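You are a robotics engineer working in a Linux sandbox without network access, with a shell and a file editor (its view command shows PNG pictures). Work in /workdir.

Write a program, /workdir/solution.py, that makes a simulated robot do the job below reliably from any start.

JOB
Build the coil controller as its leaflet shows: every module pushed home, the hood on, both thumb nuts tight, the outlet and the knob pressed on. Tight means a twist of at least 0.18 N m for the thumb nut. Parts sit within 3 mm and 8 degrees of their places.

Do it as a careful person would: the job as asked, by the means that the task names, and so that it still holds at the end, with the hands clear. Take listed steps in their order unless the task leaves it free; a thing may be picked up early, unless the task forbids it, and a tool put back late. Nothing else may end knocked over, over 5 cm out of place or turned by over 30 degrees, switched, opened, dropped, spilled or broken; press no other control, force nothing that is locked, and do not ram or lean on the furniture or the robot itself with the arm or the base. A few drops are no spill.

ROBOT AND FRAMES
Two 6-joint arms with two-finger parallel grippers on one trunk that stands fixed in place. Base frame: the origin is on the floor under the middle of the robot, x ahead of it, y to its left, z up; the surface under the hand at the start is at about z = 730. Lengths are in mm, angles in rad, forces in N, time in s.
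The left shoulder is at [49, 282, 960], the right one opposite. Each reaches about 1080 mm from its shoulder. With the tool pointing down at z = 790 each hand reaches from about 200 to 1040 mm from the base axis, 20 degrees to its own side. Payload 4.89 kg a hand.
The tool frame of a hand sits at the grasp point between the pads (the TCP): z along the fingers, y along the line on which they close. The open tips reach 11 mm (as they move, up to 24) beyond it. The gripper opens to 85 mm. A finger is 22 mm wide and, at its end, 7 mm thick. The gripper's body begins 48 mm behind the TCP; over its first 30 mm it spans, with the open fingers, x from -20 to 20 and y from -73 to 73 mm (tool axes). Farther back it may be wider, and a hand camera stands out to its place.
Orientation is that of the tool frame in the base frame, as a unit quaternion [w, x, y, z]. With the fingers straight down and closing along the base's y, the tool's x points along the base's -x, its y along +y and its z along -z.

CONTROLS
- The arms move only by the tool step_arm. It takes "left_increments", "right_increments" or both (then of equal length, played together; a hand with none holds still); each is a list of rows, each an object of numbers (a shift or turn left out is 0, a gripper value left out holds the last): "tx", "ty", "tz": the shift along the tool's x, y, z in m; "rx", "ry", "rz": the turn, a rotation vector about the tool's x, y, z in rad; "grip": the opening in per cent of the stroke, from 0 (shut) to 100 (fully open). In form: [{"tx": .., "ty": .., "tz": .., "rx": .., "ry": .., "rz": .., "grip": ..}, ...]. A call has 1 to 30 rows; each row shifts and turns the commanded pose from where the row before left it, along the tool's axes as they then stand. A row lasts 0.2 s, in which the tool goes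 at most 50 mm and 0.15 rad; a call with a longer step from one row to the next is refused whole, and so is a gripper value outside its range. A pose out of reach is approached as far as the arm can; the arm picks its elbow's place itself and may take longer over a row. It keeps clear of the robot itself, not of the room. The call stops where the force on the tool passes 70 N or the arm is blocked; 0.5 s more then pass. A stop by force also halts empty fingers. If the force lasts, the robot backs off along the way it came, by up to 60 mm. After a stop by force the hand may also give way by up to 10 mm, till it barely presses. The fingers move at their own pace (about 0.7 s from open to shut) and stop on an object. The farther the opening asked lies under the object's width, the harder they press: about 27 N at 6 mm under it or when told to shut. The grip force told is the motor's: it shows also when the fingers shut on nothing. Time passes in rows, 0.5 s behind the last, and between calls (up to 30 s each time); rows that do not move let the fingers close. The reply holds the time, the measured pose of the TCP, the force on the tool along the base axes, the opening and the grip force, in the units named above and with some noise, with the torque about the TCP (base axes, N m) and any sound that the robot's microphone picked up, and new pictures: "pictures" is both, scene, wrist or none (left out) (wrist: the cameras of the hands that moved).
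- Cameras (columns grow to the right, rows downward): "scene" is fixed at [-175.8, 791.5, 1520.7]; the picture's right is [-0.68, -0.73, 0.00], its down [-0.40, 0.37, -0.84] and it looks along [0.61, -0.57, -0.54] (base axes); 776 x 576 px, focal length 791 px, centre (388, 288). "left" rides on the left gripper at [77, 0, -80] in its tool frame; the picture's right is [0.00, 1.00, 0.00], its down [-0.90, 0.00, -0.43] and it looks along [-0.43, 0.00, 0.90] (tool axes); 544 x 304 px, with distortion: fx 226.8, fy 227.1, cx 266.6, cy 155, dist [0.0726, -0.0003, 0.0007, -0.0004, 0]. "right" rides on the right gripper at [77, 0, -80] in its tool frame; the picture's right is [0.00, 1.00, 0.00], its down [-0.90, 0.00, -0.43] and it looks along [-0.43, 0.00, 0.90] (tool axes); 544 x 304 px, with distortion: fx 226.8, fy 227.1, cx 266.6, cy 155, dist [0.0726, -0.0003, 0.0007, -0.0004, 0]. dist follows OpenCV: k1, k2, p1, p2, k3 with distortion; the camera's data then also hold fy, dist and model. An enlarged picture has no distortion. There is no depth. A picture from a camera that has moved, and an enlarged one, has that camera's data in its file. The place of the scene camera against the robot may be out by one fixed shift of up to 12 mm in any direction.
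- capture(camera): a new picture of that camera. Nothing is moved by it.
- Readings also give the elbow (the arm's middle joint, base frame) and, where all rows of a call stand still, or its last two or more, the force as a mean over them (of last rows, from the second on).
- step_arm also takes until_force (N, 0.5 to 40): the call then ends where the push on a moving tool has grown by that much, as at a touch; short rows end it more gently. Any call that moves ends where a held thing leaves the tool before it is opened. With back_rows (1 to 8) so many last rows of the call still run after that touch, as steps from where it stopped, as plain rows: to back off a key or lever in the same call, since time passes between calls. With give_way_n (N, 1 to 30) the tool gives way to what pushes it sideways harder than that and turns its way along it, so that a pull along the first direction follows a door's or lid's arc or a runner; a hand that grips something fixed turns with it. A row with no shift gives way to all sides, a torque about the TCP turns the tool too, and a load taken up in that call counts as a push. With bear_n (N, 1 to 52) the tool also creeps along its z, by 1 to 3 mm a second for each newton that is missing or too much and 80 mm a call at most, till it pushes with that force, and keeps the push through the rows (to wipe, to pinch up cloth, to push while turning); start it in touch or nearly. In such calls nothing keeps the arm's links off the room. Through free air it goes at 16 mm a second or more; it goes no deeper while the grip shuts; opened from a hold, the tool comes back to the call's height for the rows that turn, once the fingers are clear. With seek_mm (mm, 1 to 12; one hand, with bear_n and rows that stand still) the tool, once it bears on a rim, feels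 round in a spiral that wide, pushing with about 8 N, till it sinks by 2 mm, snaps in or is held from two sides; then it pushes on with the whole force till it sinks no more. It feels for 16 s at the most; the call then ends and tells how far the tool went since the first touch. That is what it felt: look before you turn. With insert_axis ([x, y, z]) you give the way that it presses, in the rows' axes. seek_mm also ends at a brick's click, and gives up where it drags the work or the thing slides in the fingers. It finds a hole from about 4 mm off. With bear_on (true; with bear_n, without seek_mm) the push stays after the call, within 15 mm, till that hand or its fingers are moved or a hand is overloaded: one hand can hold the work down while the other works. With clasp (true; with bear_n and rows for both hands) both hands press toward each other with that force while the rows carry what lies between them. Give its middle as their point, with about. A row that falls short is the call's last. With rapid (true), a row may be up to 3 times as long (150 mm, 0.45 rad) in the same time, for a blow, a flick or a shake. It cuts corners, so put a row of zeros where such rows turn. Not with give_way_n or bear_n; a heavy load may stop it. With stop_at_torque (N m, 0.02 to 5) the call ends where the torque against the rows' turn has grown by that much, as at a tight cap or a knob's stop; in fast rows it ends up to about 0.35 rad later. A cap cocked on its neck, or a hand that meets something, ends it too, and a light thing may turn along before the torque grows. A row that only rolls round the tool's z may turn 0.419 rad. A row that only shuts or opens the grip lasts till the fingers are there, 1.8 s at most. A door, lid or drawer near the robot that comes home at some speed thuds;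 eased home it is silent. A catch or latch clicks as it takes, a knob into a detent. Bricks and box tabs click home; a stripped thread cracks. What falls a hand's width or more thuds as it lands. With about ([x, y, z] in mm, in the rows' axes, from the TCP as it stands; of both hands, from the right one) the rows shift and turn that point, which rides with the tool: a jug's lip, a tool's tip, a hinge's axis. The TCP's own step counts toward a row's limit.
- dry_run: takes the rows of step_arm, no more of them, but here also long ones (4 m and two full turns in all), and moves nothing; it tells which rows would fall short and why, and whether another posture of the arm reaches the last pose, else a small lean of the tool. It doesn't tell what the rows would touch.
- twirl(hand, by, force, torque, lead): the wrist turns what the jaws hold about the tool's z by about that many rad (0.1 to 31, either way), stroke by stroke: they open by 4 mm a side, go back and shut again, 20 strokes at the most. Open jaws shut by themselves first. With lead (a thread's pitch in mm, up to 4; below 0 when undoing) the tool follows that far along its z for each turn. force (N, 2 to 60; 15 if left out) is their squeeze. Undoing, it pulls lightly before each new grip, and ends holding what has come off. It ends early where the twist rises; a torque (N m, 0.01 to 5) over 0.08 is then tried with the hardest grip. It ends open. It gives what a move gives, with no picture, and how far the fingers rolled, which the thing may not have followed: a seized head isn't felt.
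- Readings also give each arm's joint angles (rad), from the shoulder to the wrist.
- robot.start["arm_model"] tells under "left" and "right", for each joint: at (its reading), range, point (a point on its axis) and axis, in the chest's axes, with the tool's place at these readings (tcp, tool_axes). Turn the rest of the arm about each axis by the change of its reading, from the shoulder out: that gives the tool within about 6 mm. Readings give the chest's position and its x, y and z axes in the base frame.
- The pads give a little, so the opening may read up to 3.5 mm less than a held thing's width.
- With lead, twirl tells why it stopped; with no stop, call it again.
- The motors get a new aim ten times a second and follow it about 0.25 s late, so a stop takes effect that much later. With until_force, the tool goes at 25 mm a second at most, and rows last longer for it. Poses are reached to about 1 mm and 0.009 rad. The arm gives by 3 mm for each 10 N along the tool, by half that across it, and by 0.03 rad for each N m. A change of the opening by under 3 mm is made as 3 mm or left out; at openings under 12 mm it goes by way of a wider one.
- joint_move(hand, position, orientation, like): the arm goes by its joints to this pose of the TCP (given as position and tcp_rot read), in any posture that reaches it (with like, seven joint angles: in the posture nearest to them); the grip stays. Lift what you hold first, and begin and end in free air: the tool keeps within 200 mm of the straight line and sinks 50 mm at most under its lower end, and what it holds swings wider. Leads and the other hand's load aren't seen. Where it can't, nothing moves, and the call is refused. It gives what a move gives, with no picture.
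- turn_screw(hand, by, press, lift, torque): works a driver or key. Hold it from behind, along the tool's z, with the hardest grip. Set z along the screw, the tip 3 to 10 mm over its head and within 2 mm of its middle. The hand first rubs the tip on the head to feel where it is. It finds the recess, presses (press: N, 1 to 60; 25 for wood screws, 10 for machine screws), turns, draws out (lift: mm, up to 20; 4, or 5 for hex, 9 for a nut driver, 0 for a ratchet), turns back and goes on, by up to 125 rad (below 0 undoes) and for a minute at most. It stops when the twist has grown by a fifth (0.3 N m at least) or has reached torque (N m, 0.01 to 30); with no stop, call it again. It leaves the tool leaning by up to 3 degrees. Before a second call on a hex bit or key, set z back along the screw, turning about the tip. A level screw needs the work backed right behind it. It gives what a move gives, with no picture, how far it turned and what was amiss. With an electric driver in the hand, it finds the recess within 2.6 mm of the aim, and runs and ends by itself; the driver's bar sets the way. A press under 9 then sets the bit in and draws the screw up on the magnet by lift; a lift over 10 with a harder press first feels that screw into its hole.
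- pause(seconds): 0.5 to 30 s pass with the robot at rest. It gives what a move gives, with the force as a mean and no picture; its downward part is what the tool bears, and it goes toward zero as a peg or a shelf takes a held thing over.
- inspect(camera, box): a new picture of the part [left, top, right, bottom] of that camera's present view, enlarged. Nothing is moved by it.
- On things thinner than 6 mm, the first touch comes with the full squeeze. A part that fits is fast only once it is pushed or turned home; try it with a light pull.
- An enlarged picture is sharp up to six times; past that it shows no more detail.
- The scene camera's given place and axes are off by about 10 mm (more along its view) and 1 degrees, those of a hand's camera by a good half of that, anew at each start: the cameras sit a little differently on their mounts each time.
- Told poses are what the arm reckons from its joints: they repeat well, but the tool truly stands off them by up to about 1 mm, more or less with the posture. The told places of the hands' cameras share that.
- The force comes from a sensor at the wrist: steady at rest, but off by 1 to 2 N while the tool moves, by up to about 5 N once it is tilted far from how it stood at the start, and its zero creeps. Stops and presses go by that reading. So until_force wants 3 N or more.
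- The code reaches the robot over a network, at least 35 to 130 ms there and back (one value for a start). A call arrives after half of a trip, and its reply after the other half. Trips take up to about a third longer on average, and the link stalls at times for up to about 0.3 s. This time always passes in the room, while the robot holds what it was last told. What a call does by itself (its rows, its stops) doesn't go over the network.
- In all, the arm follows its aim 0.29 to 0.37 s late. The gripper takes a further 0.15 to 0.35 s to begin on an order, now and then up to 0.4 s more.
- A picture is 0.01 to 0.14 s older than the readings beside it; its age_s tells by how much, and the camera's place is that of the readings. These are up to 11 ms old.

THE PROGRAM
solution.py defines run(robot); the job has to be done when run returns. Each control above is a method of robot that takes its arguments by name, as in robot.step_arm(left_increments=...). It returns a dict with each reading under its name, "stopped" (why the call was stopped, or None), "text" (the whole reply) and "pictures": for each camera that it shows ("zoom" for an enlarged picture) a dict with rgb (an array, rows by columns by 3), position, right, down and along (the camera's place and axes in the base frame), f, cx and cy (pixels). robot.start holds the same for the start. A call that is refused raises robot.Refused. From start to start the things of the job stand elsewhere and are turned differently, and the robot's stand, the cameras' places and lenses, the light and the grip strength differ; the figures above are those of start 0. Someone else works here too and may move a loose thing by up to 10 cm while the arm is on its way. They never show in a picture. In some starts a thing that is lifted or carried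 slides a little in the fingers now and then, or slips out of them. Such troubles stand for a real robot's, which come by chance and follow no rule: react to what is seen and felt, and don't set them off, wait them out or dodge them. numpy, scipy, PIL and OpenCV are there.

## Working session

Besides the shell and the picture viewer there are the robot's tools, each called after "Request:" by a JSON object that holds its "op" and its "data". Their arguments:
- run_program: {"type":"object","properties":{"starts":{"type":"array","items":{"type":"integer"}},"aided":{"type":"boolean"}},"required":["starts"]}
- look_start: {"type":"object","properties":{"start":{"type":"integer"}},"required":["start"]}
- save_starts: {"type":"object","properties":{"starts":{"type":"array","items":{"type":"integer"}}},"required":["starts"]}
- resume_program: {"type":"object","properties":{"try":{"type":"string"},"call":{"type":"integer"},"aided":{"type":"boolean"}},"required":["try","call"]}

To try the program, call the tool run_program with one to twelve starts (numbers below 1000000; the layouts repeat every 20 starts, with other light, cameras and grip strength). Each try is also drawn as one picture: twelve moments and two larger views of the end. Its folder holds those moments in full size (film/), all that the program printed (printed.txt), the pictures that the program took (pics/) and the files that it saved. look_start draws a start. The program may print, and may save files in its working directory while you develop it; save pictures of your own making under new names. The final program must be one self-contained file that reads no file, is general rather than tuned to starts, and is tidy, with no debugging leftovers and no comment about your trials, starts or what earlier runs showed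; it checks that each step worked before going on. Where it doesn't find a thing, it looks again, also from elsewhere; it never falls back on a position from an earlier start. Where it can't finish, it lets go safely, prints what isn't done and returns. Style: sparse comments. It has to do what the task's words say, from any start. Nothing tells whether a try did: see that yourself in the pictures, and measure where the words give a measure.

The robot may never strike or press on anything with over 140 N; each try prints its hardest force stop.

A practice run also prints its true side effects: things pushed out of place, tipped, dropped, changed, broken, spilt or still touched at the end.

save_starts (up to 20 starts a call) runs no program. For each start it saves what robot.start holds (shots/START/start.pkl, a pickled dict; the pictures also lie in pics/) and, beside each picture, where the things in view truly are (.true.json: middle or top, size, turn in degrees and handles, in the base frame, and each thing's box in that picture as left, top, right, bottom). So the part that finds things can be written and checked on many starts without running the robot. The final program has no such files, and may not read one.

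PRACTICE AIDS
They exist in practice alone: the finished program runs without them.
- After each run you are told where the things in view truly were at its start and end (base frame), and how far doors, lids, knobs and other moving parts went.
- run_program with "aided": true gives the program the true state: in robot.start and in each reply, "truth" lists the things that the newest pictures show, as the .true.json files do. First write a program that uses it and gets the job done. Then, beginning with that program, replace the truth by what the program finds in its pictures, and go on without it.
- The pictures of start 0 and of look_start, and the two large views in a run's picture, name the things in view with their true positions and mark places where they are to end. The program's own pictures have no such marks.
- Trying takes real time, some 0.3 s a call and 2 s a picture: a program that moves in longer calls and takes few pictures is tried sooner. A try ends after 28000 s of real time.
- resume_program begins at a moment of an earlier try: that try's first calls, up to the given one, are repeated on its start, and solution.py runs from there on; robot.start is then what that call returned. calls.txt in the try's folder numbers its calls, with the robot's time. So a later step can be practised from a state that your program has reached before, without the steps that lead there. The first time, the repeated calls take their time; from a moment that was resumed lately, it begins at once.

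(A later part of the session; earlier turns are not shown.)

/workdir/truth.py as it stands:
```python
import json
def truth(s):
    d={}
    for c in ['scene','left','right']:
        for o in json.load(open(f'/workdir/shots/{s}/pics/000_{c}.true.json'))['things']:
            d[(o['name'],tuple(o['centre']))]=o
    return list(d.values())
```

```bash
cd /workdir; python3 -c "
from truth import truth
for s in range(20):
    for o in truth(s):
        if 'size' not in o: print(s,o)
"; python3 -c "
from PIL import Image
for k in range(1,5):
    W=Image.new('RGB',(776*2,576*2+0))
    for i in range(4):
        n=k*4+i+1
        if n<20: W.paste(Image.open(f'shots/{n}/pics/000_scene.png'),((i%2)*776,(i//2)*576))
    W.save(f'/tmp/m{k}.png')
"
```

```text
1 {'name': 'teal t-shirt', 'centre': [651.0, -532.0, 774.0], 'corners': [[503.0, -467.0, 737.0], [550.0, -617.0, 732.0], [726.0, -595.0, 791.0], [722.0, -442.0, 733.0]], 'top_z': 874.0, 'own_corners': [[643.0, -438.0, 733.0], [670.0, -542.0, 732.0], [522.0, -451.0, 742.0], [710.0, -463.0, 731.0]], 'lies_open': 0.12, 'neck': [619.0, -642.0, 734.0], 'box': [-7, 62, 188, 252]}
2 {'name': 'teal t-shirt', 'centre': [701.0, -481.0, 774.0], 'corners': [[553.0, -417.0, 737.0], [600.0, -566.0, 732.0], [777.0, -545.0, 791.0], [772.0, -392.0, 733.0]], 'top_z': 874.0, 'own_corners': [[693.0, -388.0, 733.0], [720.0, -492.0, 732.0], [572.0, -401.0, 742.0], [760.0, -413.0, 731.0]], 'lies_open': 0.12, 'neck': [669.0, -592.0, 734.0], 'box': [-34, 11, 146, 215]}
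3 {'name': 'teal t-shirt', 'centre': [701.0, -482.0, 774.0], 'corners': [[553.0, -417.0, 737.0], [600.0, -567.0, 732.0], [776.0, -545.0, 791.0], [772.0, -392.0, 733.0]], 'top_z': 874.0, 'own_corners': [[693.0, -388.0, 733.0], [720.0, -492.0, 732.0], [572.0, -401.0, 742.0], [760.0, -413.0, 731.0]], 'lies_open': 0.12, 'neck': [669.0, -592.0, 734.0], 'box': [-30, 58, 152, 246]}
4 {'name': 'teal t-shirt', 'centre': [701.0, -482.0, 774.0], 'corners': [[553.0, -417.0, 737.0], [600.0, -567.0, 732.0], [776.0, -545.0, 791.0], [772.0, -392.0, 733.0]], 'top_z': 874.0, 'own_corners': [[693.0, -388.0, 733.0], [720.0, -492.0, 732.0], [572.0, -401.0, 742.0], [760.0, -413.0, 731.0]], 'lies_open': 0.12, 'neck': [669.0, -592.0, 734.0], 'box': [-33, 104, 139, 290]}
5 {'name': 'teal t-shirt', 'centre': [751.0, -532.0, 774.0], 'corners': [[603.0, -467.0, 737.0], [650.0, -617.0, 732.0], [826.0, -595.0, 791.0], [822.0, -442.0, 733.0]], 'top_z': 874.0, 'own_corners': [[743.0, -438.0, 733.0], [770.0, -542.0, 732.0], [622.0, -451.0, 742.0], [810.0, -463.0, 731.0]], 'lies_open': 0.12, 'neck': [719.0, -642.0, 734.0], 'box': [-31, 41, 127, 259]}
6 {'name': 'teal t-shirt', 'centre': [701.0, -532.0, 774.0], 'corners': [[553.0, -467.0, 737.0], [600.0, -617.0, 732.0], [776.0, -595.0, 791.0], [772.0, -442.0, 733.0]], 'top_z': 874.0, 'own_corners': [[693.0, -438.0, 733.0], [720.0, -542.0, 732.0], [572.0, -451.0, 742.0], [760.0, -463.0, 731.0]], 'lies_open': 0.12, 'neck': [669.0, -642.0, 734.0], 'box': [20, 24, 190, 191]}
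9 {'name': 'teal t-shirt', 'centre': [701.0, -481.0, 774.0], 'corners': [[553.0, -417.0, 737.0], [600.0, -566.0, 732.0], [777.0, -545.0, 791.0], [772.0, -392.0, 733.0]], 'top_z': 874.0, 'own_corners': [[693.0, -388.0, 733.0], [720.0, -492.0, 732.0], [572.0, -401.0, 742.0], [760.0, -413.0, 731.0]], 'lies_open': 0.12, 'neck': [669.0, -592.0, 734.0], 'box': [36, -7, 220, 188]}
10 {'name': 'teal t-shirt', 'centre': [651.0, -432.0, 774.0], 'corners': [[503.0, -367.0, 737.0], [550.0, -517.0, 732.0], [726.0, -495.0, 791.0], [722.0, -342.0, 733.0]], 'top_z': 874.0, 'own_corners': [[643.0, -338.0, 733.0], [670.0, -442.0, 732.0], [522.0, -351.0, 742.0], [710.0, -363.0, 731.0]], 'lies_open': 0.12, 'neck': [619.0, -542.0, 734.0], 'box': [-32, 32, 162, 226]}
12 {'name': 'teal t-shirt', 'centre': [651.0, -532.0, 774.0], 'corners': [[503.0, -467.0, 737.0], [550.0, -617.0, 732.0], [726.0, -595.0, 791.0], [722.0, -442.0, 733.0]], 'top_z': 874.0, 'own_corners': [[643.0, -438.0, 733.0], [670.0, -542.0, 732.0], [522.0, -451.0, 742.0], [710.0, -463.0, 731.0]], 'lies_open': 0.12, 'neck': [619.0, -642.0, 734.0], 'box': [-36, -16, 174, 180]}
13 {'name': 'teal t-shirt', 'centre': [701.0, -482.0, 774.0], 'corners': [[553.0, -417.0, 737.0], [600.0, -567.0, 732.0], [776.0, -545.0, 791.0], [772.0, -392.0, 733.0]], 'top_z': 874.0, 'own_corners': [[693.0, -388.0, 733.0], [720.0, -492.0, 732.0], [572.0, -401.0, 742.0], [760.0, -413.0, 731.0]], 'lies_open': 0.12, 'neck': [669.0, -592.0, 734.0], 'box': [-31, 44, 156, 238]}
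15 {'name': 'teal t-shirt', 'centre': [701.0, -582.0, 774.0], 'corners': [[553.0, -517.0, 737.0], [600.0, -667.0, 732.0], [776.0, -645.0, 791.0], [772.0, -492.0, 733.0]], 'top_z': 874.0, 'own_corners': [[693.0, -488.0, 733.0], [720.0, -592.0, 732.0], [572.0, -501.0, 742.0], [760.0, -513.0, 731.0]], 'lies_open': 0.12, 'neck': [669.0, -692.0, 734.0], 'box': [-34, 8, 132, 217]}
16 {'name': 'teal t-shirt', 'centre': [701.0, -482.0, 774.0], 'corners': [[553.0, -417.0, 737.0], [600.0, -567.0, 732.0], [776.0, -545.0, 791.0], [772.0, -392.0, 733.0]], 'top_z': 874.0, 'own_corners': [[693.0, -388.0, 733.0], [720.0, -492.0, 732.0], [572.0, -401.0, 742.0], [760.0, -413.0, 731.0]], 'lies_open': 0.12, 'neck': [669.0, -592.0, 734.0], 'box': [-31, 42, 166, 226]}
17 {'name': 'teal t-shirt', 'centre': [701.0, -482.0, 774.0], 'corners': [[553.0, -417.0, 737.0], [600.0, -567.0, 732.0], [776.0, -545.0, 791.0], [772.0, -392.0, 733.0]], 'top_z': 874.0, 'own_corners': [[693.0, -388.0, 733.0], [720.0, -492.0, 732.0], [572.0, -401.0, 742.0], [760.0, -413.0, 731.0]], 'lies_open': 0.12, 'neck': [669.0, -592.0, 734.0], 'box': [-35, 109, 133, 307]}
19 {'name': 'teal t-shirt', 'centre': [651.0, -531.0, 774.0], 'corners': [[503.0, -467.0, 737.0], [550.0, -616.0, 732.0], [727.0, -595.0, 791.0], [722.0, -442.0, 733.0]], 'top_z': 874.0, 'own_corners': [[643.0, -438.0, 733.0], [670.0, -542.0, 732.0], [522.0, -451.0, 742.0], [710.0, -463.0, 731.0]], 'lies_open': 0.12, 'neck': [619.0, -642.0, 734.0], 'box': [-36, -16, 172, 158]}
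```

View /tmp/m1.png

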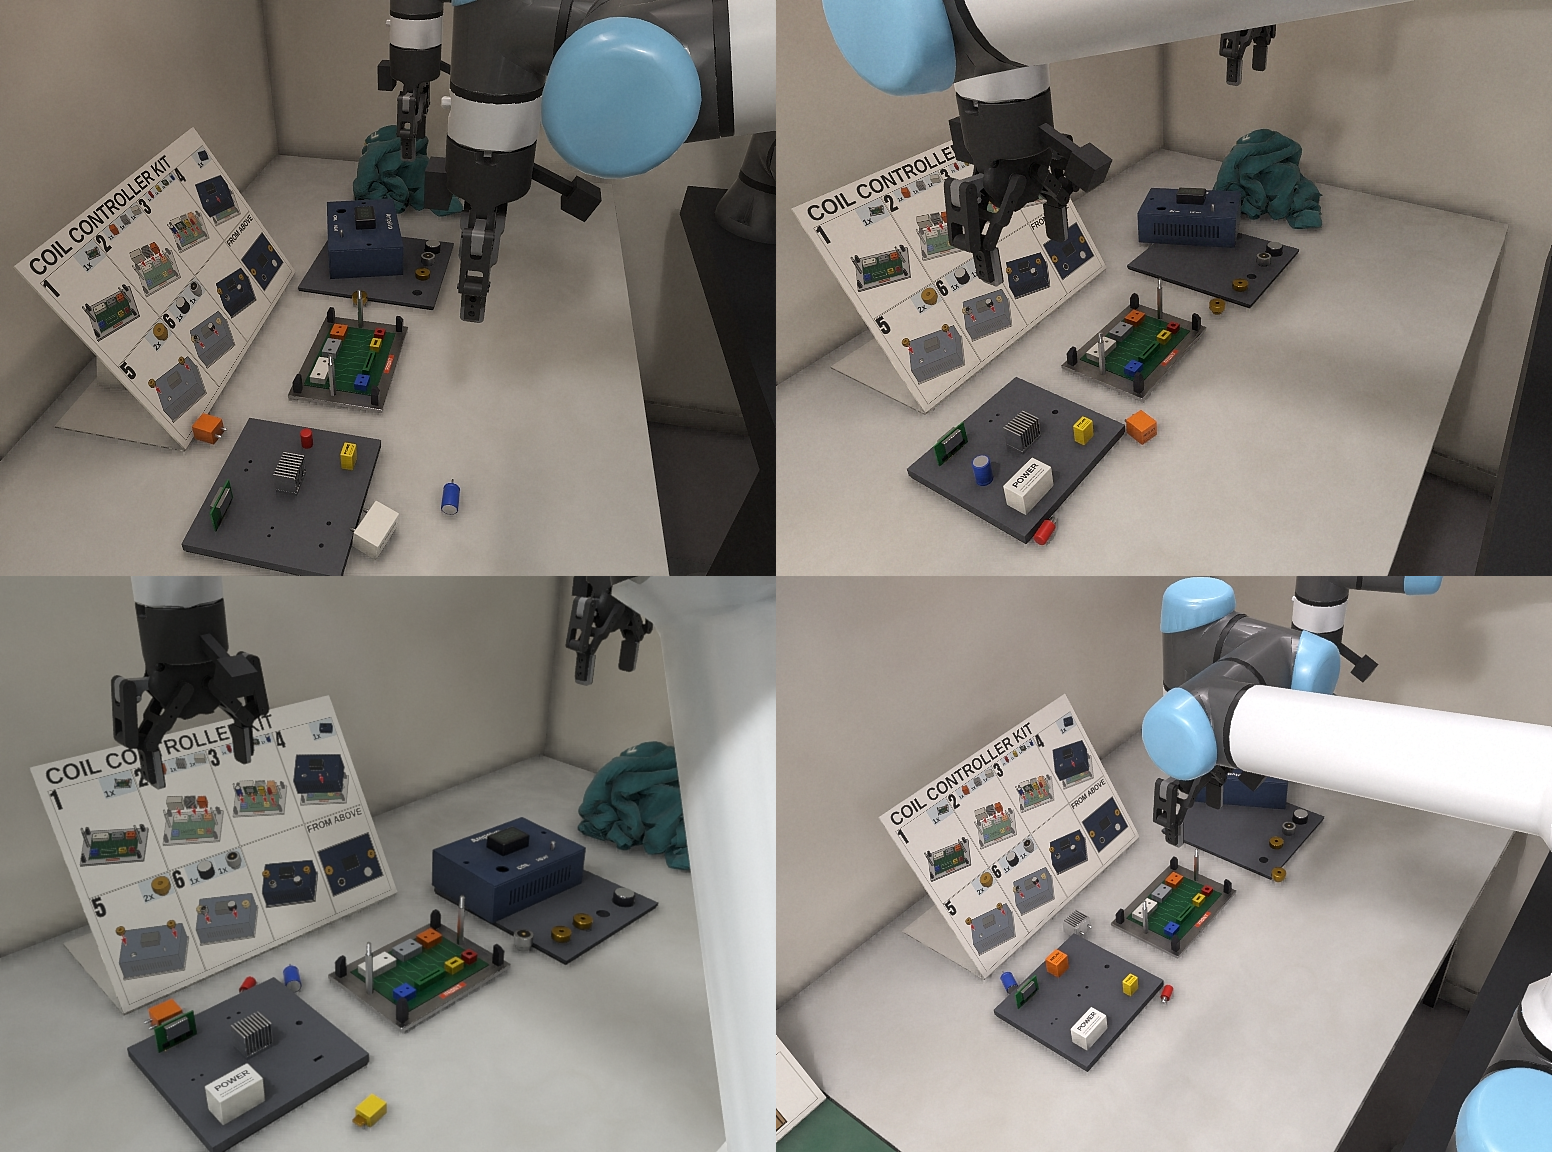

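Request:
{"op": "look_start", "data": {"start": 4}}

```text
time_s: 0.0
left_position: [641.4, 313.2, 1071.3]
left_tcp_rot: [0.0, 0.0, 1.0, -0.001]
left_force: [0.0, 0.0, 0.0]
left_moment: [0.0, 0.0, 0.0]
left_finger_gap: 85.2
left_gripper_force: 0.1
left_joint angles: [-0.047, 0.211, 0.0, 1.52, 1.73, 1.569, -0.047]
left_elbow: [149.1, 416.9, 1376.0]
right_position: [541.9, -142.4, 1000.0]
right_tcp_rot: [0.0, 0.0, 1.0, 0.0]
right_force: [0.0, 0.0, 0.0]
right_moment: [0.0, 0.0, 0.0]
right_finger_gap: 85.2
right_gripper_force: 0.2
right_joint angles: [0.279, 0.171, 0.0, 1.756, 1.927, 1.571, 0.279]
right_elbow: [128.1, -393.1, 1378.8]
chest position: [0.1, -0.0, 959.9]
chest axes: [[1.0, 0.0, 0.0], [0.0, 1.0, 0.0], [0.0, 0.0, 1.0]]
pictures: runs/002_start4/pics/000_scene.png, runs/002_start4/pics/000_right.png, runs/002_start4/pics/000_left.png
```

```bash
mkdir -p /workdir/dev; cd /workdir; cat > solution.py <<'E'
import numpy as np, pickle, os, time
from scipy.spatial.transform import Rotation as Rot

DOWN = np.array([[-1.,0,0],[0,1,0],[0,0,-1]])
def Rz(a): return Rot.from_rotvec([0,0,a]).as_matrix()
def Ry(a): return Rot.from_rotvec([0,a,0]).as_matrix()
def Rx(a): return Rot.from_rotvec([a,0,0]).as_matrix()
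def quat(q): return Rot.from_quat([q[1],q[2],q[3],q[0]]).as_matrix()

class Arm:
    def __init__(s, robot, name):
        s.r=robot; s.n=name; s.take(robot.start)
    def take(s,o):
        s.o=o; s.p=np.array(o[s.n+'_position'],float); s.R=quat(o[s.n+'_tcp_rot'])
    def go(s,p,R=None,grip=None,**kw):
        R=s.R if R is None else R
        p=np.array(p,float)
        rv=Rot.from_matrix(s.R.T@R).as_rotvec()
        n=int(max(1,np.ceil(np.linalg.norm(p-s.p)/45),np.ceil(np.linalg.norm(rv)/0.14)))
        rows=[]
        for i in range(n):
            Ri=s.R@Rot.from_rotvec(rv*i/n).as_matrix()
            t=Ri.T@(p-s.p)/n/1000
            row=dict(tx=t[0],ty=t[1],tz=t[2],rx=rv[0]/n,ry=rv[1]/n,rz=rv[2]/n)
            if grip is not None: row['grip']=grip
            rows.append({k:float(v) for k,v in row.items()})
        o=s.r.step_arm(**{s.n+'_increments':rows},**kw)
        s.take(o)
        print('go',np.round(p,1),'->',s.p,np.round(Rot.from_matrix(s.R.T@R).as_rotvec(),4),o['stopped'],o['time_s'])
        return o

def run(robot):
    print(os.getcwd(), os.listdir('.'), dir(robot))
    L=Arm(robot,'left'); R=Arm(robot,'right')
    o=L.go([640,80,1000],Ry(-0.6)@DOWN,pictures='wrist')
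    print(o['text']); print(o.keys())
    o=robot.inspect(camera='left',box=[0,0,544,304])
    print(o['text']); print({k:(v if k!='rgb' else v.shape) for k,v in o['pictures']['zoom'].items()})
    for box in ([136,0,272,120],[272,0,408,120],[136,100,272,220],[272,100,408,220],[136,180,272,300],[272,180,408,300]):
        o=robot.inspect(camera='left',box=box)
        print({k:(v if k!='rgb' else v.shape) for k,v in o['pictures']['zoom'].items()})
    o=L.go([658,80,880],DOWN,pictures='wrist')
    o=robot.inspect(camera='left',box=[130,60,410,260])
    o=L.go([668,325,880],DOWN,pictures='wrist')
    o=robot.inspect(camera='left',box=[130,60,410,260])
    o=R.go([726,-270,930],DOWN,pictures='wrist')
    o=robot.inspect(camera='right',box=[130,40,410,260])
    o=R.go([590,-200,830],DOWN,pictures='wrist')
    o=robot.inspect(camera='right',box=[100,100,440,220])
E
```

```text
(no output)
```

Request:
{"op": "run_program", "data": {"starts": [4]}}

```text
start 4: the program ran to its end; ended at 12 s after 16 calls; force stops 0; side effects: none; picture: runs/003_start4/film.png
truly, at the start (base frame, mm): controller hood middle [726.0, -270.0, 778.0], turned -5.0 degrees; power module middle [608.0, 375.0, 757.0], turned -90.0 degrees; heat sink middle [543.0, 230.0, 743.0], turned -88.0 degrees; relay middle [728.0, 305.0, 756.0], turned -90.0 degrees; capacitor middle [668.0, 385.0, 756.0], turned -90.0 degrees; control card middle [787.0, 261.0, 736.0], turned -89.0 degrees; probe module middle [727.0, 211.0, 737.0], turned 70.0 degrees; plug-in fuse middle [672.0, 435.0, 737.0], turned 10.0 degrees; thumb nut middle [589.0, -128.0, 743.0], turned 89.0 degrees; thumb nut middle [588.0, -174.0, 743.0], turned 89.0 degrees; coil outlet middle [587.0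, -222.0, 745.0], turned -91.0 degrees; heat knob middle [586.0, -270.0, 744.0], turned -91.0 degrees; hood mat middle [672.0, -202.0, 734.0], turned -91.0 degrees; module block middle [668.0, 325.0, 738.0], turned -90.0 degrees; controller chassis middle [658.0, 80.0, 770.0], turned -90.0 degrees; teal t-shirt middle [701.0, -482.0, 774.0], its own corners (two of the hem, then the upper outer ends) [[693.0, -388.0, 733.0], [720.0, -492.0, 732.0], [572.0, -401.0, 742.0], [760.0, -413.0, 731.0]], the middle of its top edge [669.0, -592.0, 734.0], 12% lying open
truly, at the end (base frame, mm): controller hood middle [726.0, -270.0, 778.0], turned -5.0 degrees; power module middle [608.0, 375.0, 757.0], turned -90.0 degrees; heat sink middle [543.0, 230.0, 743.0], turned -88.0 degrees; relay middle [728.0, 305.0, 756.0], turned -90.0 degrees; capacitor middle [668.0, 385.0, 756.0], turned -90.0 degrees; control card middle [787.0, 261.0, 736.0], turned -89.0 degrees; probe module middle [727.0, 211.0, 737.0], turned 70.0 degrees; plug-in fuse middle [672.0, 435.0, 737.0], turned 10.0 degrees; thumb nut middle [589.0, -128.0, 743.0], turned 89.0 degrees; thumb nut middle [588.0, -174.0, 743.0], turned 89.0 degrees; coil outlet middle [587.0, -222.0, 745.0], turned -91.0 degrees; heat knob middle [586.0, -270.0, 744.0], turned -91.0 degrees; hood mat middle [672.0, -202.0, 734.0], turned -91.0 degrees; module block middle [668.0, 325.0, 738.0], turned -90.0 degrees; controller chassis middle [658.0, 80.0, 770.0], turned -90.0 degrees; teal t-shirt middle [701.0, -482.0, 774.0], its own corners (two of the hem, then the upper outer ends) [[693.0, -388.0, 733.0], [720.0, -492.0, 732.0], [572.0, -401.0, 742.0], [760.0, -413.0, 731.0]], the middle of its top edge [669.0, -592.0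, 734.0], 12% lying open
cp_rot', 'left_force', 'left_moment', 'left_finger_gap', 'left_gripper_force', 'left_joint angles', 'left_elbow', 'right_position', 'right_tcp_rot', 'right_force', 'right_moment', 'right_finger_gap', 'right_gripper_force', 'right_joint angles', 'right_elbow', "left joints allow a turn about the tool's z of", 'chest position', 'chest axes', 'pictures'])
1.04 times; it has an f, cx and cy of its own
{'position': array([ 532.1,   80.1, 1023.2]), 'right': array([0.0025, 1.    , 0.0026]), 'down': array([ 0.5053, -0.0035,  0.8629]), 'along': array([ 8.629e-01, -8.000e-04, -5.053e-01]), 'f': 236.5, 'cx': 267.2, 'cy': 156.5, 'age_s': 0.055, 'rgb': (307, 544, 3)}
{'position': array([ 532.4,   80.3, 1023.5]), 'right': array([0.0031, 1.    , 0.0013]), 'down': array([ 0.5051, -0.0027,  0.8631]), 'along': array([ 0.8631, -0.002 , -0.5051]), 'f': 600.4, 'cx': 433.4, 'cy': 397.6, 'age_s': 0.048, 'rgb': (307, 544, 3)}
{'position': array([ 532.4,   80.3, 1023.5]), 'right': array([0.0031, 1.    , 0.0011]), 'down': array([ 0.5051, -0.0026,  0.8631]), 'along': array([ 0.8631, -0.0021, -0.5051]), 'f': 600.0, 'cx': 82.9, 'cy': 397.3, 'age_s': 0.055, 'rgb': (307, 544, 3)}
{'position': array([ 532.4,   80.4, 1023.5]), 'right': array([2.8e-03, 1.0e+00, 9.0e-04]), 'down': array([ 0.505 , -0.0023,  0.8632]), 'along': array([ 0.8632, -0.002 , -0.505 ]), 'f': 584.2, 'cx': 429.3, 'cy': 140.9, 'age_s': 0.038, 'rgb': (307, 544, 3)}
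{'position': array([ 532.4,   80.4, 1023.5]), 'right': array([2.8e-03, 1.0e+00, 9.0e-04]), 'down': array([ 0.505 , -0.0023,  0.8632]), 'along': array([ 0.8632, -0.002 , -0.505 ]), 'f': 584.2, 'cx': 87.5, 'cy': 140.9, 'age_s': 0.035, 'rgb': (307, 544, 3)}
{'position': array([ 532.4,   80.5, 1023.5]), 'right': array([2.8e-03, 1.0e+00, 9.0e-04]), 'down': array([ 0.505 , -0.0022,  0.8631]), 'along': array([ 0.8631, -0.002 , -0.505 ]), 'f': 598.7, 'cx': 433.1, 'cy': -64.4, 'age_s': 0.028, 'rgb': (307, 544, 3)}
{'position': array([ 532.4,   80.4, 1023.5]), 'right': array([2.8e-03, 1.0e+00, 9.0e-04]), 'down': array([ 0.5051, -0.0023,  0.8631]), 'along': array([ 0.8631, -0.002 , -0.5051]), 'f': 598.3, 'cx': 83.3, 'cy': -64.2, 'age_s': 0.044, 'rgb': (307, 544, 3)}
go [658.  80. 880.] -> [658.4  79.9 880.4] [-0.008  0.002  0.002] None 4.6
go [668. 325. 880.] -> [668.9 323.6 880.8] [0.004 0.    0.   ] None 7.5
go [ 726. -270.  930.] -> [ 726.5 -270.7  930. ] [ 0.002 -0.004  0.002] None 9.6
go [ 590. -200.  830.] -> [ 590.  -199.7  829.4] [-0.004  0.004  0.   ] None 11.4
```

```bash
cd /workdir; ls -R runs/003_start4; cat runs/003_start4/printed.txt | head -40; cat runs/003_start4/calls.txt | cut -c1-300; cat runs/003_start4/pics/002*.json
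cat > dev/mont.py <<'E'
import sys
from PIL import Image, ImageDraw
def mont(files,out,cols=3,scale=1.0):
    ims=[Image.open(f).convert('RGB') for f in files]
    ims=[i.resize((int(i.width*scale),int(i.height*scale)),Image.LANCZOS) for i in ims]
    w=max(i.width for i in ims); h=max(i.height for i in ims)
    rows=(len(ims)+cols-1)//cols
    W=Image.new('RGB',(w*cols,h*rows))
    for k,i in enumerate(ims):
        ImageDraw.Draw(i).text((3,3),files[k].split('/')[-1],fill=(255,255,0))
        W.paste(i,((k%cols)*w,(k//cols)*h))
    W.save(out)
if __name__=='__main__':
    mont(sys.argv[4:],sys.argv[1],int(sys.argv[2]),float(sys.argv[3]))
E
```

```text
runs/003_start4:
calls.txt
film
film.png
pics
printed.txt
solution.py

runs/003_start4/film:
00_0s.png
01_0s.png
02_0s.png
03_8s.png
04_8s.png
05_8s.png
06_8s.png
07_8s.png
08_8s.png
09_12s.png
10_12s.png
11_12s.png

runs/003_start4/pics:
000_left.json
000_left.png
000_right.json
000_right.png
000_scene.json
000_scene.png
001_left.json
001_left.png
002_zoom.json
002_zoom.png
003_zoom.json
003_zoom.png
004_zoom.json
004_zoom.png
005_zoom.json
005_zoom.png
006_zoom.json
006_zoom.png
007_zoom.json
007_zoom.png
008_zoom.json
008_zoom.png
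009_left.json
009_left.png
010_zoom.json
010_zoom.png
011_left.json
011_left.png
013_zoom.json
013_zoom.png
014_right.json
014_right.png
015_zoom.json
015_zoom.png
016_right.json
016_right.png
017_zoom.json
017_zoom.png
/workdir/runs/003_start4 ['.link', 'solution.py', 'printed.txt', 'pics'] ['Refused', '__class__', '__delattr__', '__dict__', '__dir__', '__doc__', '__eq__', '__firstlineno__', '__format__', '__ge__', '__getattr__', '__getattribute__', '__getstate__', '__gt__', '__hash__', '__init__', '__init_subclass__', '__le__', '__lt__', '__module__', '__ne__', '__new__', '__reduce__', '__reduce_ex__', '__repr__', '__setattr__', '__sizeof__', '__static_attributes__', '__str__', '__subclasshook__', '__weakref__', '_answer', '_n', 'start']
go [ 640.   80. 1000.] -> [639.9  79.9 999.7] [ 0.0032 -0.0033 -0.0031] None 1.9
time_s: 1.9
left_position: [639.9, 79.9, 999.7]
left_tcp_rot: [0.294, 0.001, 0.956, 0.002]
left_force: [0.7, -0.6, 0.1]
left_moment: [0.04, 0.14, -0.01]
left_finger_gap: 85.2
left_gripper_force: 0.1
left_joint angles: [0.412, 0.316, 0.0, 1.841, 2.712, 1.801, 0.344]
left_elbow: [177.9, 361.0, 1364.0]
right_position: [541.8, -142.5, 1000.0]
right_tcp_rot: [0.0, 0.0, 1.0, 0.0]
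right_force: [-0.1, 0.2, 0.2]
right_moment: [-0.03, -0.01, 0.01]
right_finger_gap: 85.2
right_gripper_force: 0.1
right_joint angles: [0.279, 0.171, 0.0, 1.756, 1.927, 1.571, 0.279]
right_elbow: [128.1, -393.1, 1378.8]
left joints allow a turn about the tool's z of: [3.316, -2.618]
chest position: [0.1, -0.0, 959.9]
chest axes: [[1.0, 0.0, 0.0], [0.0, 1.0, 0.0], [0.0, 0.0, 1.0]]
dict_keys(['stopped', 'text', 'time_s', 'left_position', 'left_tcp_rot', 'left_force', 'left_moment', 'left_finger_gap', 'left_gripper_force', 'left_joint angles', 'left_elbow', 'right_position', 'right_tcp_rot', 'right_force', 'right_moment', 'right_finger_gap', 'right_gripper_force', 'right_joint angles', 'right_elbow', "left joints allow a turn about the tool's z of", 'chest position', 'chest axes', 'pictures'])
1.04 times; it has an f, cx and cy of its own
{'position': array([ 532.1,   80.1, 1023.2]), 'right': array([0.0025, 1.    , 0.0026]), 'down': array([ 0.5053, -0.0035,  0.8629]), 'along': array([ 8.629e-01, -8.000e-04, -5.053e-01]), 'f': 236.5, 'cx': 267.2, 'cy': 156.5, 'age_s': 0.055, 'rgb': (307, 544, 3)}
{'position': array([ 532.4,   80.3, 1023.5]), 'right': array([0.0031, 1.    , 0.0013]), 'down': array([ 0.5051, -0.0027,  0.8631]), 'along': array([ 0.8631, -0.002 , -0.5051]), 'f': 600.4, 'cx': 433.4, 'cy': 397.6, 'age_s': 0.048, 'rgb': (307, 544, 3)}
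{'position': array([ 532.4,   80.3, 1023.5]), 'right': array([0.0031, 1.    , 0.0011]), 'down': array([ 0.5051, -0.0026,  0.8631]), 'along': array([ 0.8631, -0.0021, -0.5051]), 'f': 600.0, 'cx': 82.9, 'cy': 397.3, 'age_s': 0.055, 'rgb': (307, 544, 3)}
{'position': array([ 532.4,   80.4, 1023.5]), 'right': array([2.8e-03, 1.0e+00, 9.0e-04]), 'down': array([ 0.505 , -0.0023,  0.8632]), 'along': array([ 0.8632, -0.002 , -0.505 ]), 'f': 584.2, 'cx': 429.3, 'cy': 140.9, 'age_s': 0.038, 'rgb': (307, 544, 3)}
{'position': array([ 532.4,   80.4, 1023.5]), 'right': array([2.8e-03, 1.0e+00, 9.0e-04]), 'down': array([ 0.505 , -0.0023,  0.8632]), 'along': array([ 0.8632, -0.002 , -0.505 ]), 'f': 584.2, 'cx': 87.5, 'cy': 140.9, 'age_s': 0.035, 'rgb': (307, 544, 3)}
{'position': array([ 532.4,   80.5, 1023.5]), 'right': array([2.8e-03, 1.0e+00, 9.0e-04]), 'down': array([ 0.505 , -0.0022,  0.8631]), 'along': array([ 0.8631, -0.002 , -0.505 ]), 'f': 598.7, 'cx': 433.1, 'cy': -64.4, 'age_s': 0.028, 'rgb': (307, 544, 3)}
{'position': array([ 532.4,   80.4, 1023.5]), 'right': array([2.8e-03, 1.0e+00, 9.0e-04]), 'down': array([ 0.5051, -0.0023,  0.8631]), 'along': array([ 0.8631, -0.002 , -0.5051]), 'f': 598.3, 'cx': 83.3, 'cy': -64.2, 'age_s': 0.044, 'rgb': (307, 544, 3)}
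go [658.  80. 880.] -> [658.4  79.9 880.4] [-0.008  0.002  0.002] None 4.6
go [668. 325. 880.] -> [668.9 323.6 880.8] [0.004 0.    0.   ] None 7.5
go [ 726. -270.  930.] -> [ 726.5 -270.7  930. ] [ 0.002 -0.004  0.002] None 9.6
go [ 590. -200.  830.] -> [ 590.  -199.7  829.4] [-0.004  0.004  0.   ] None 11.4
1 1.9 s step_arm
2 2.0 s inspect
3 2.2 s inspect
4 2.3 s inspect
5 2.5 s inspect
6 2.6 s inspect
7 2.8 s inspect
8 2.9 s inspect
9 4.6 s step_arm
10 4.8 s inspect
11 7.5 s step_arm
12 7.7 s inspect
13 9.6 s step_arm
14 9.7 s inspect
15 11.4 s step_arm
16 11.6 s inspect
{"position": [532.1, 80.1, 1023.2], "right": [0.0025, 1.0, 0.0026], "down": [0.5053, -0.0035, 0.8629], "along": [0.8629, -0.0008, -0.5053], "f": 236.5, "cx": 267.2, "cy": 156.5, "age_s": 0.055}
```

```bash
cd /workdir; P=runs/003_start4/pics; python3 dev/mont.py /tmp/a.png 2 1.5 $P/00[3-8]_zoom.png; python3 dev/mont.py /tmp/b.png 2 1.5 $P/009_left.png $P/010_zoom.png $P/013_zoom.png $P/015_zoom.png $P/016_right.png $P/017_zoom.png
```

```text
(no output)
```

View /tmp/a.png

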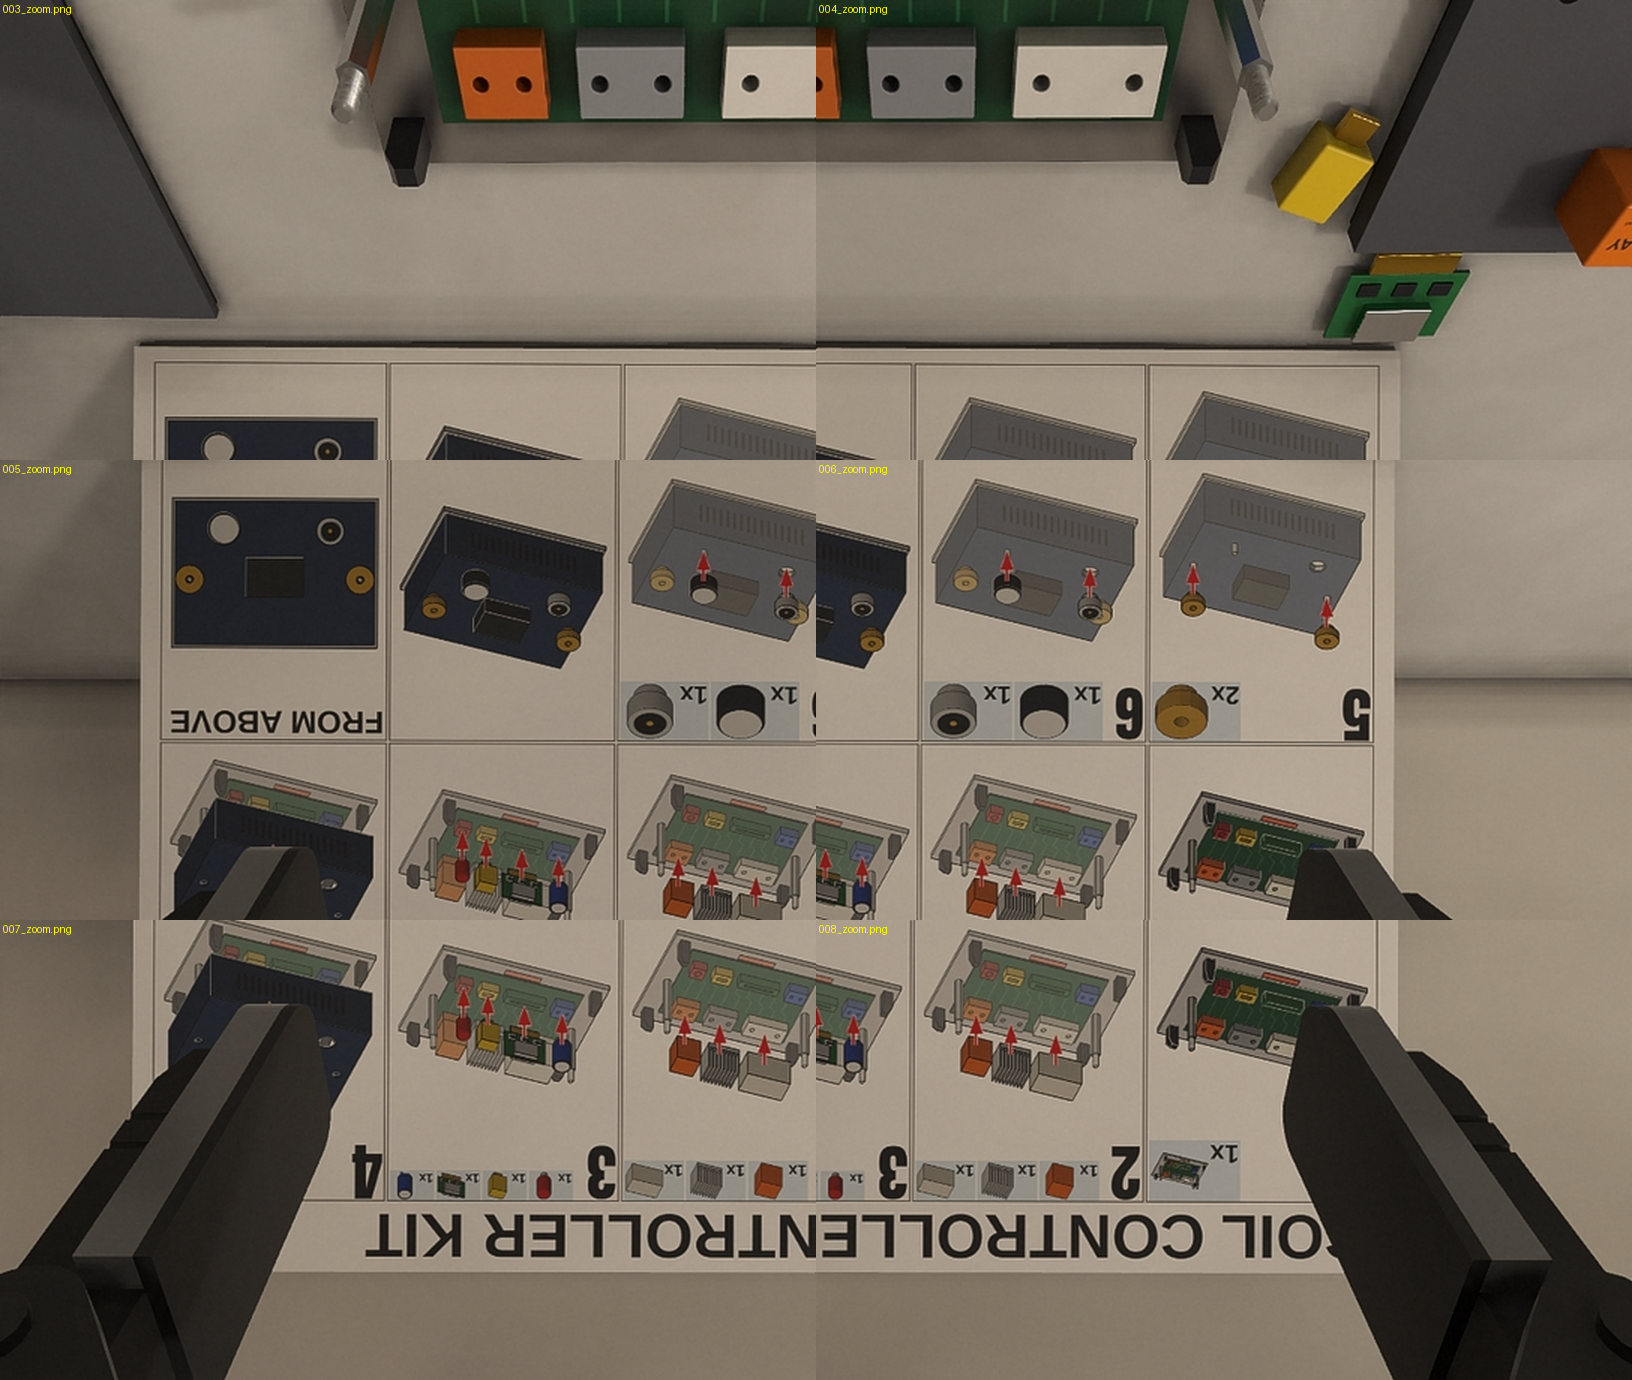

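View /tmp/b.png

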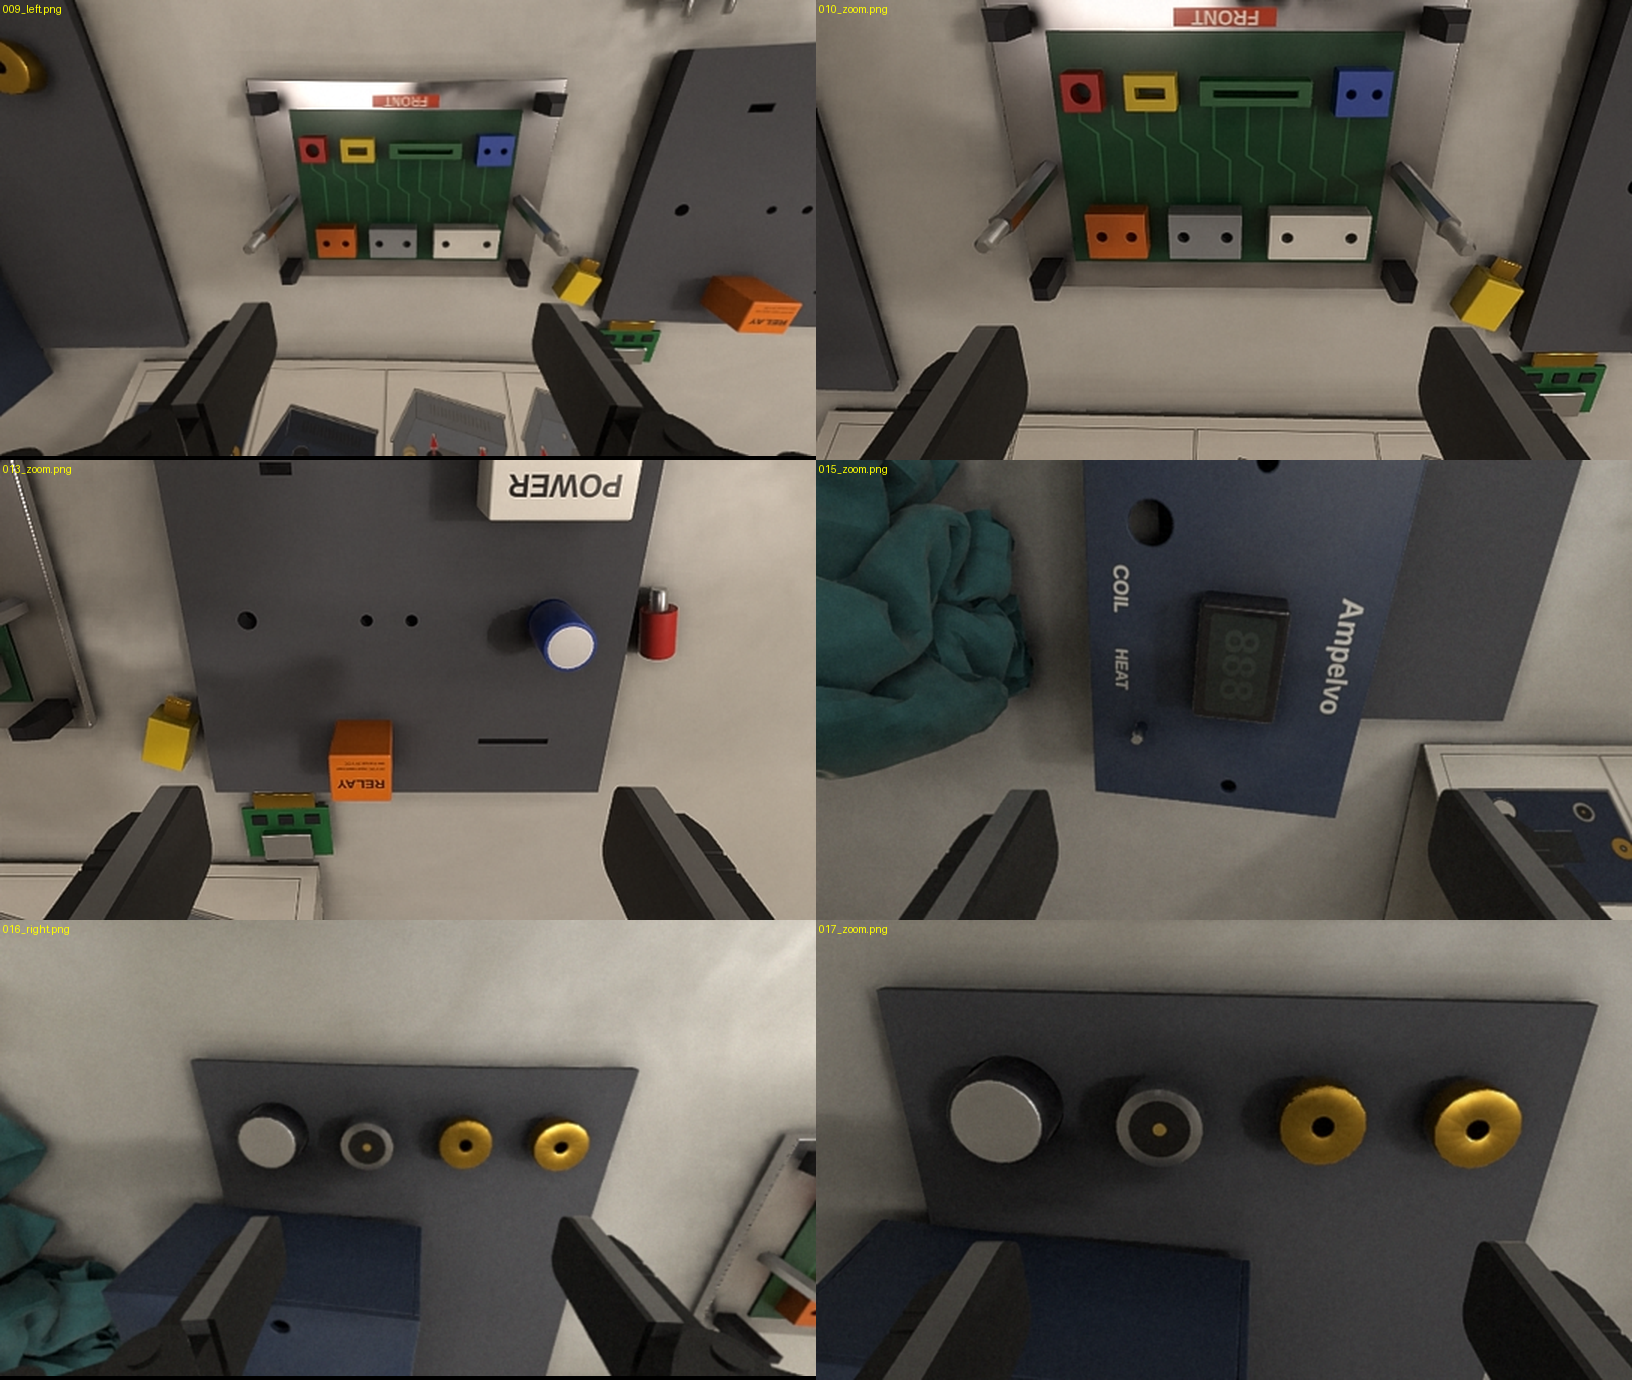

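```bash
cd /workdir; cat > dev/x.py <<'E'
import numpy as np, pickle, os, time
from scipy.spatial.transform import Rotation as Rot
np.set_printoptions(suppress=True,precision=3,linewidth=160)
DOWN = np.array([[-1.,0,0],[0,1,0],[0,0,-1]])
def Rz(a): return Rot.from_rotvec([0,0,a]).as_matrix()
def Ry(a): return Rot.from_rotvec([0,a,0]).as_matrix()
def Rx(a): return Rot.from_rotvec([a,0,0]).as_matrix()
def quat(q): return Rot.from_quat([q[1],q[2],q[3],q[0]]).as_matrix()
LOG=[]
def save(): pickle.dump(LOG,open('log.pkl','wb'))
class Arm:
    def __init__(s, robot, name):
        s.r=robot; s.n=name; s.take(robot.start); s.cp=s.p.copy(); s.cR=s.R.copy()
    def take(s,o):
        s.o=o; s.p=np.array(o[s.n+'_position'],float); s.R=quat(o[s.n+'_tcp_rot'])
    def go(s,p,R=None,grip=None,still=0,step=45,**kw):
        R=s.cR if R is None else R
        p=np.array(p,float)
        rv=Rot.from_matrix(s.cR.T@R).as_rotvec()
        n=int(max(1,np.ceil(np.linalg.norm(p-s.cp)/step),np.ceil(np.linalg.norm(rv)/0.14)))
        rows=[]
        for i in range(n):
            Ri=s.cR@Rot.from_rotvec(rv*i/n).as_matrix()
            t=Ri.T@(p-s.cp)/n/1000
            row=dict(tx=t[0],ty=t[1],tz=t[2],rx=rv[0]/n,ry=rv[1]/n,rz=rv[2]/n)
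            if grip is not None: row['grip']=grip
            rows.append({k:float(v) for k,v in row.items()})
        rows+=[{'tx':0.}]*still
        o=s.r.step_arm(**{s.n+'_increments':rows},**kw)
        s.take(o); s.cp=p; s.cR=R
        print('go',np.round(p,1),'->',s.p-p,np.round(Rot.from_matrix(s.R.T@R).as_rotvec(),4),o['stopped'],o['time_s'],o[s.n+'_force'],o[s.n+'_finger_gap'])
        if o['stopped']: s.cp=s.p.copy(); s.cR=s.R.copy()
        return o
    def pause(s,t=0.5):
        o=s.r.pause(seconds=t); s.take(o)
        print('  pause',s.p-s.cp,np.round(Rot.from_matrix(s.R.T@s.cR).as_rotvec(),4),o[s.n+'_force'],o[s.n+'_finger_gap'])
        return o
    def view(s,target,dist,yaw,tilt):
        R=Rz(yaw)@Ry(tilt)@DOWN
        ax=R@np.array([-0.43,0,0.9]); 
        p=np.array(target)-ax*dist-R@np.array([77,0,-80])
        s.go(p,R); s.pause()
    def zoom(s,target,width,tag=''):
        c=s.p+s.R@np.array([77,0,-80.]); A=s.R@np.array([[0,1,0],[-.9022,0,-.4312],[-.4312,0,.9022]]).T
        q=A.T@(np.array(target)-c); u=q[:2]/q[2]; u=u*(1+0.0726*u@u)*226.8+[266.6,155]
        w=width/np.linalg.norm(q)*226.8/2; h=w*304/544
        box=[max(0,u[0]-w),max(0,u[1]-h),min(544,u[0]+w),min(304,u[1]+h)]
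        o=s.r.inspect(camera=s.n,box=[int(round(b)) for b in box])
        LOG.append(dict(tag=tag,hand=s.n,p=s.p,R=s.R,gap=s.o[s.n+'_finger_gap'],q=s.o[s.n+'_joint angles'],pic=o['pictures']['zoom'],box=box,truth=o.get('truth')))
        return o
E
cat > solution.py <<'E'
import sys; sys.path.insert(0,'/workdir/dev')
from x import *
def run(robot):
    L=Arm(robot,'left'); R=Arm(robot,'right')
    R.go([480,-350,1050],DOWN)
    C=np.array([658,80,745.])
    for yaw,tilt,d in [(0,0.44,230),(0,0,230),(0,-0.3,230),(0.8,0.1,230),(1.57,0.1,260),(-0.8,0.1,230),(-1.57,0.1,260),(0,0.1,350)]:
        L.view(C,d,yaw,tilt)
        o=L.zoom(C,260,'chassis')
    print(o['text'],o.keys())
    L.pause(); L.pause(2)
    L.view(C,200,0,0.1)
    for dx in (-35,35):
        for dy in (-60,0,60):
            L.zoom(C+[dx,dy,0],90,'chassis')
    save()
E
```

```text
(no output)
```

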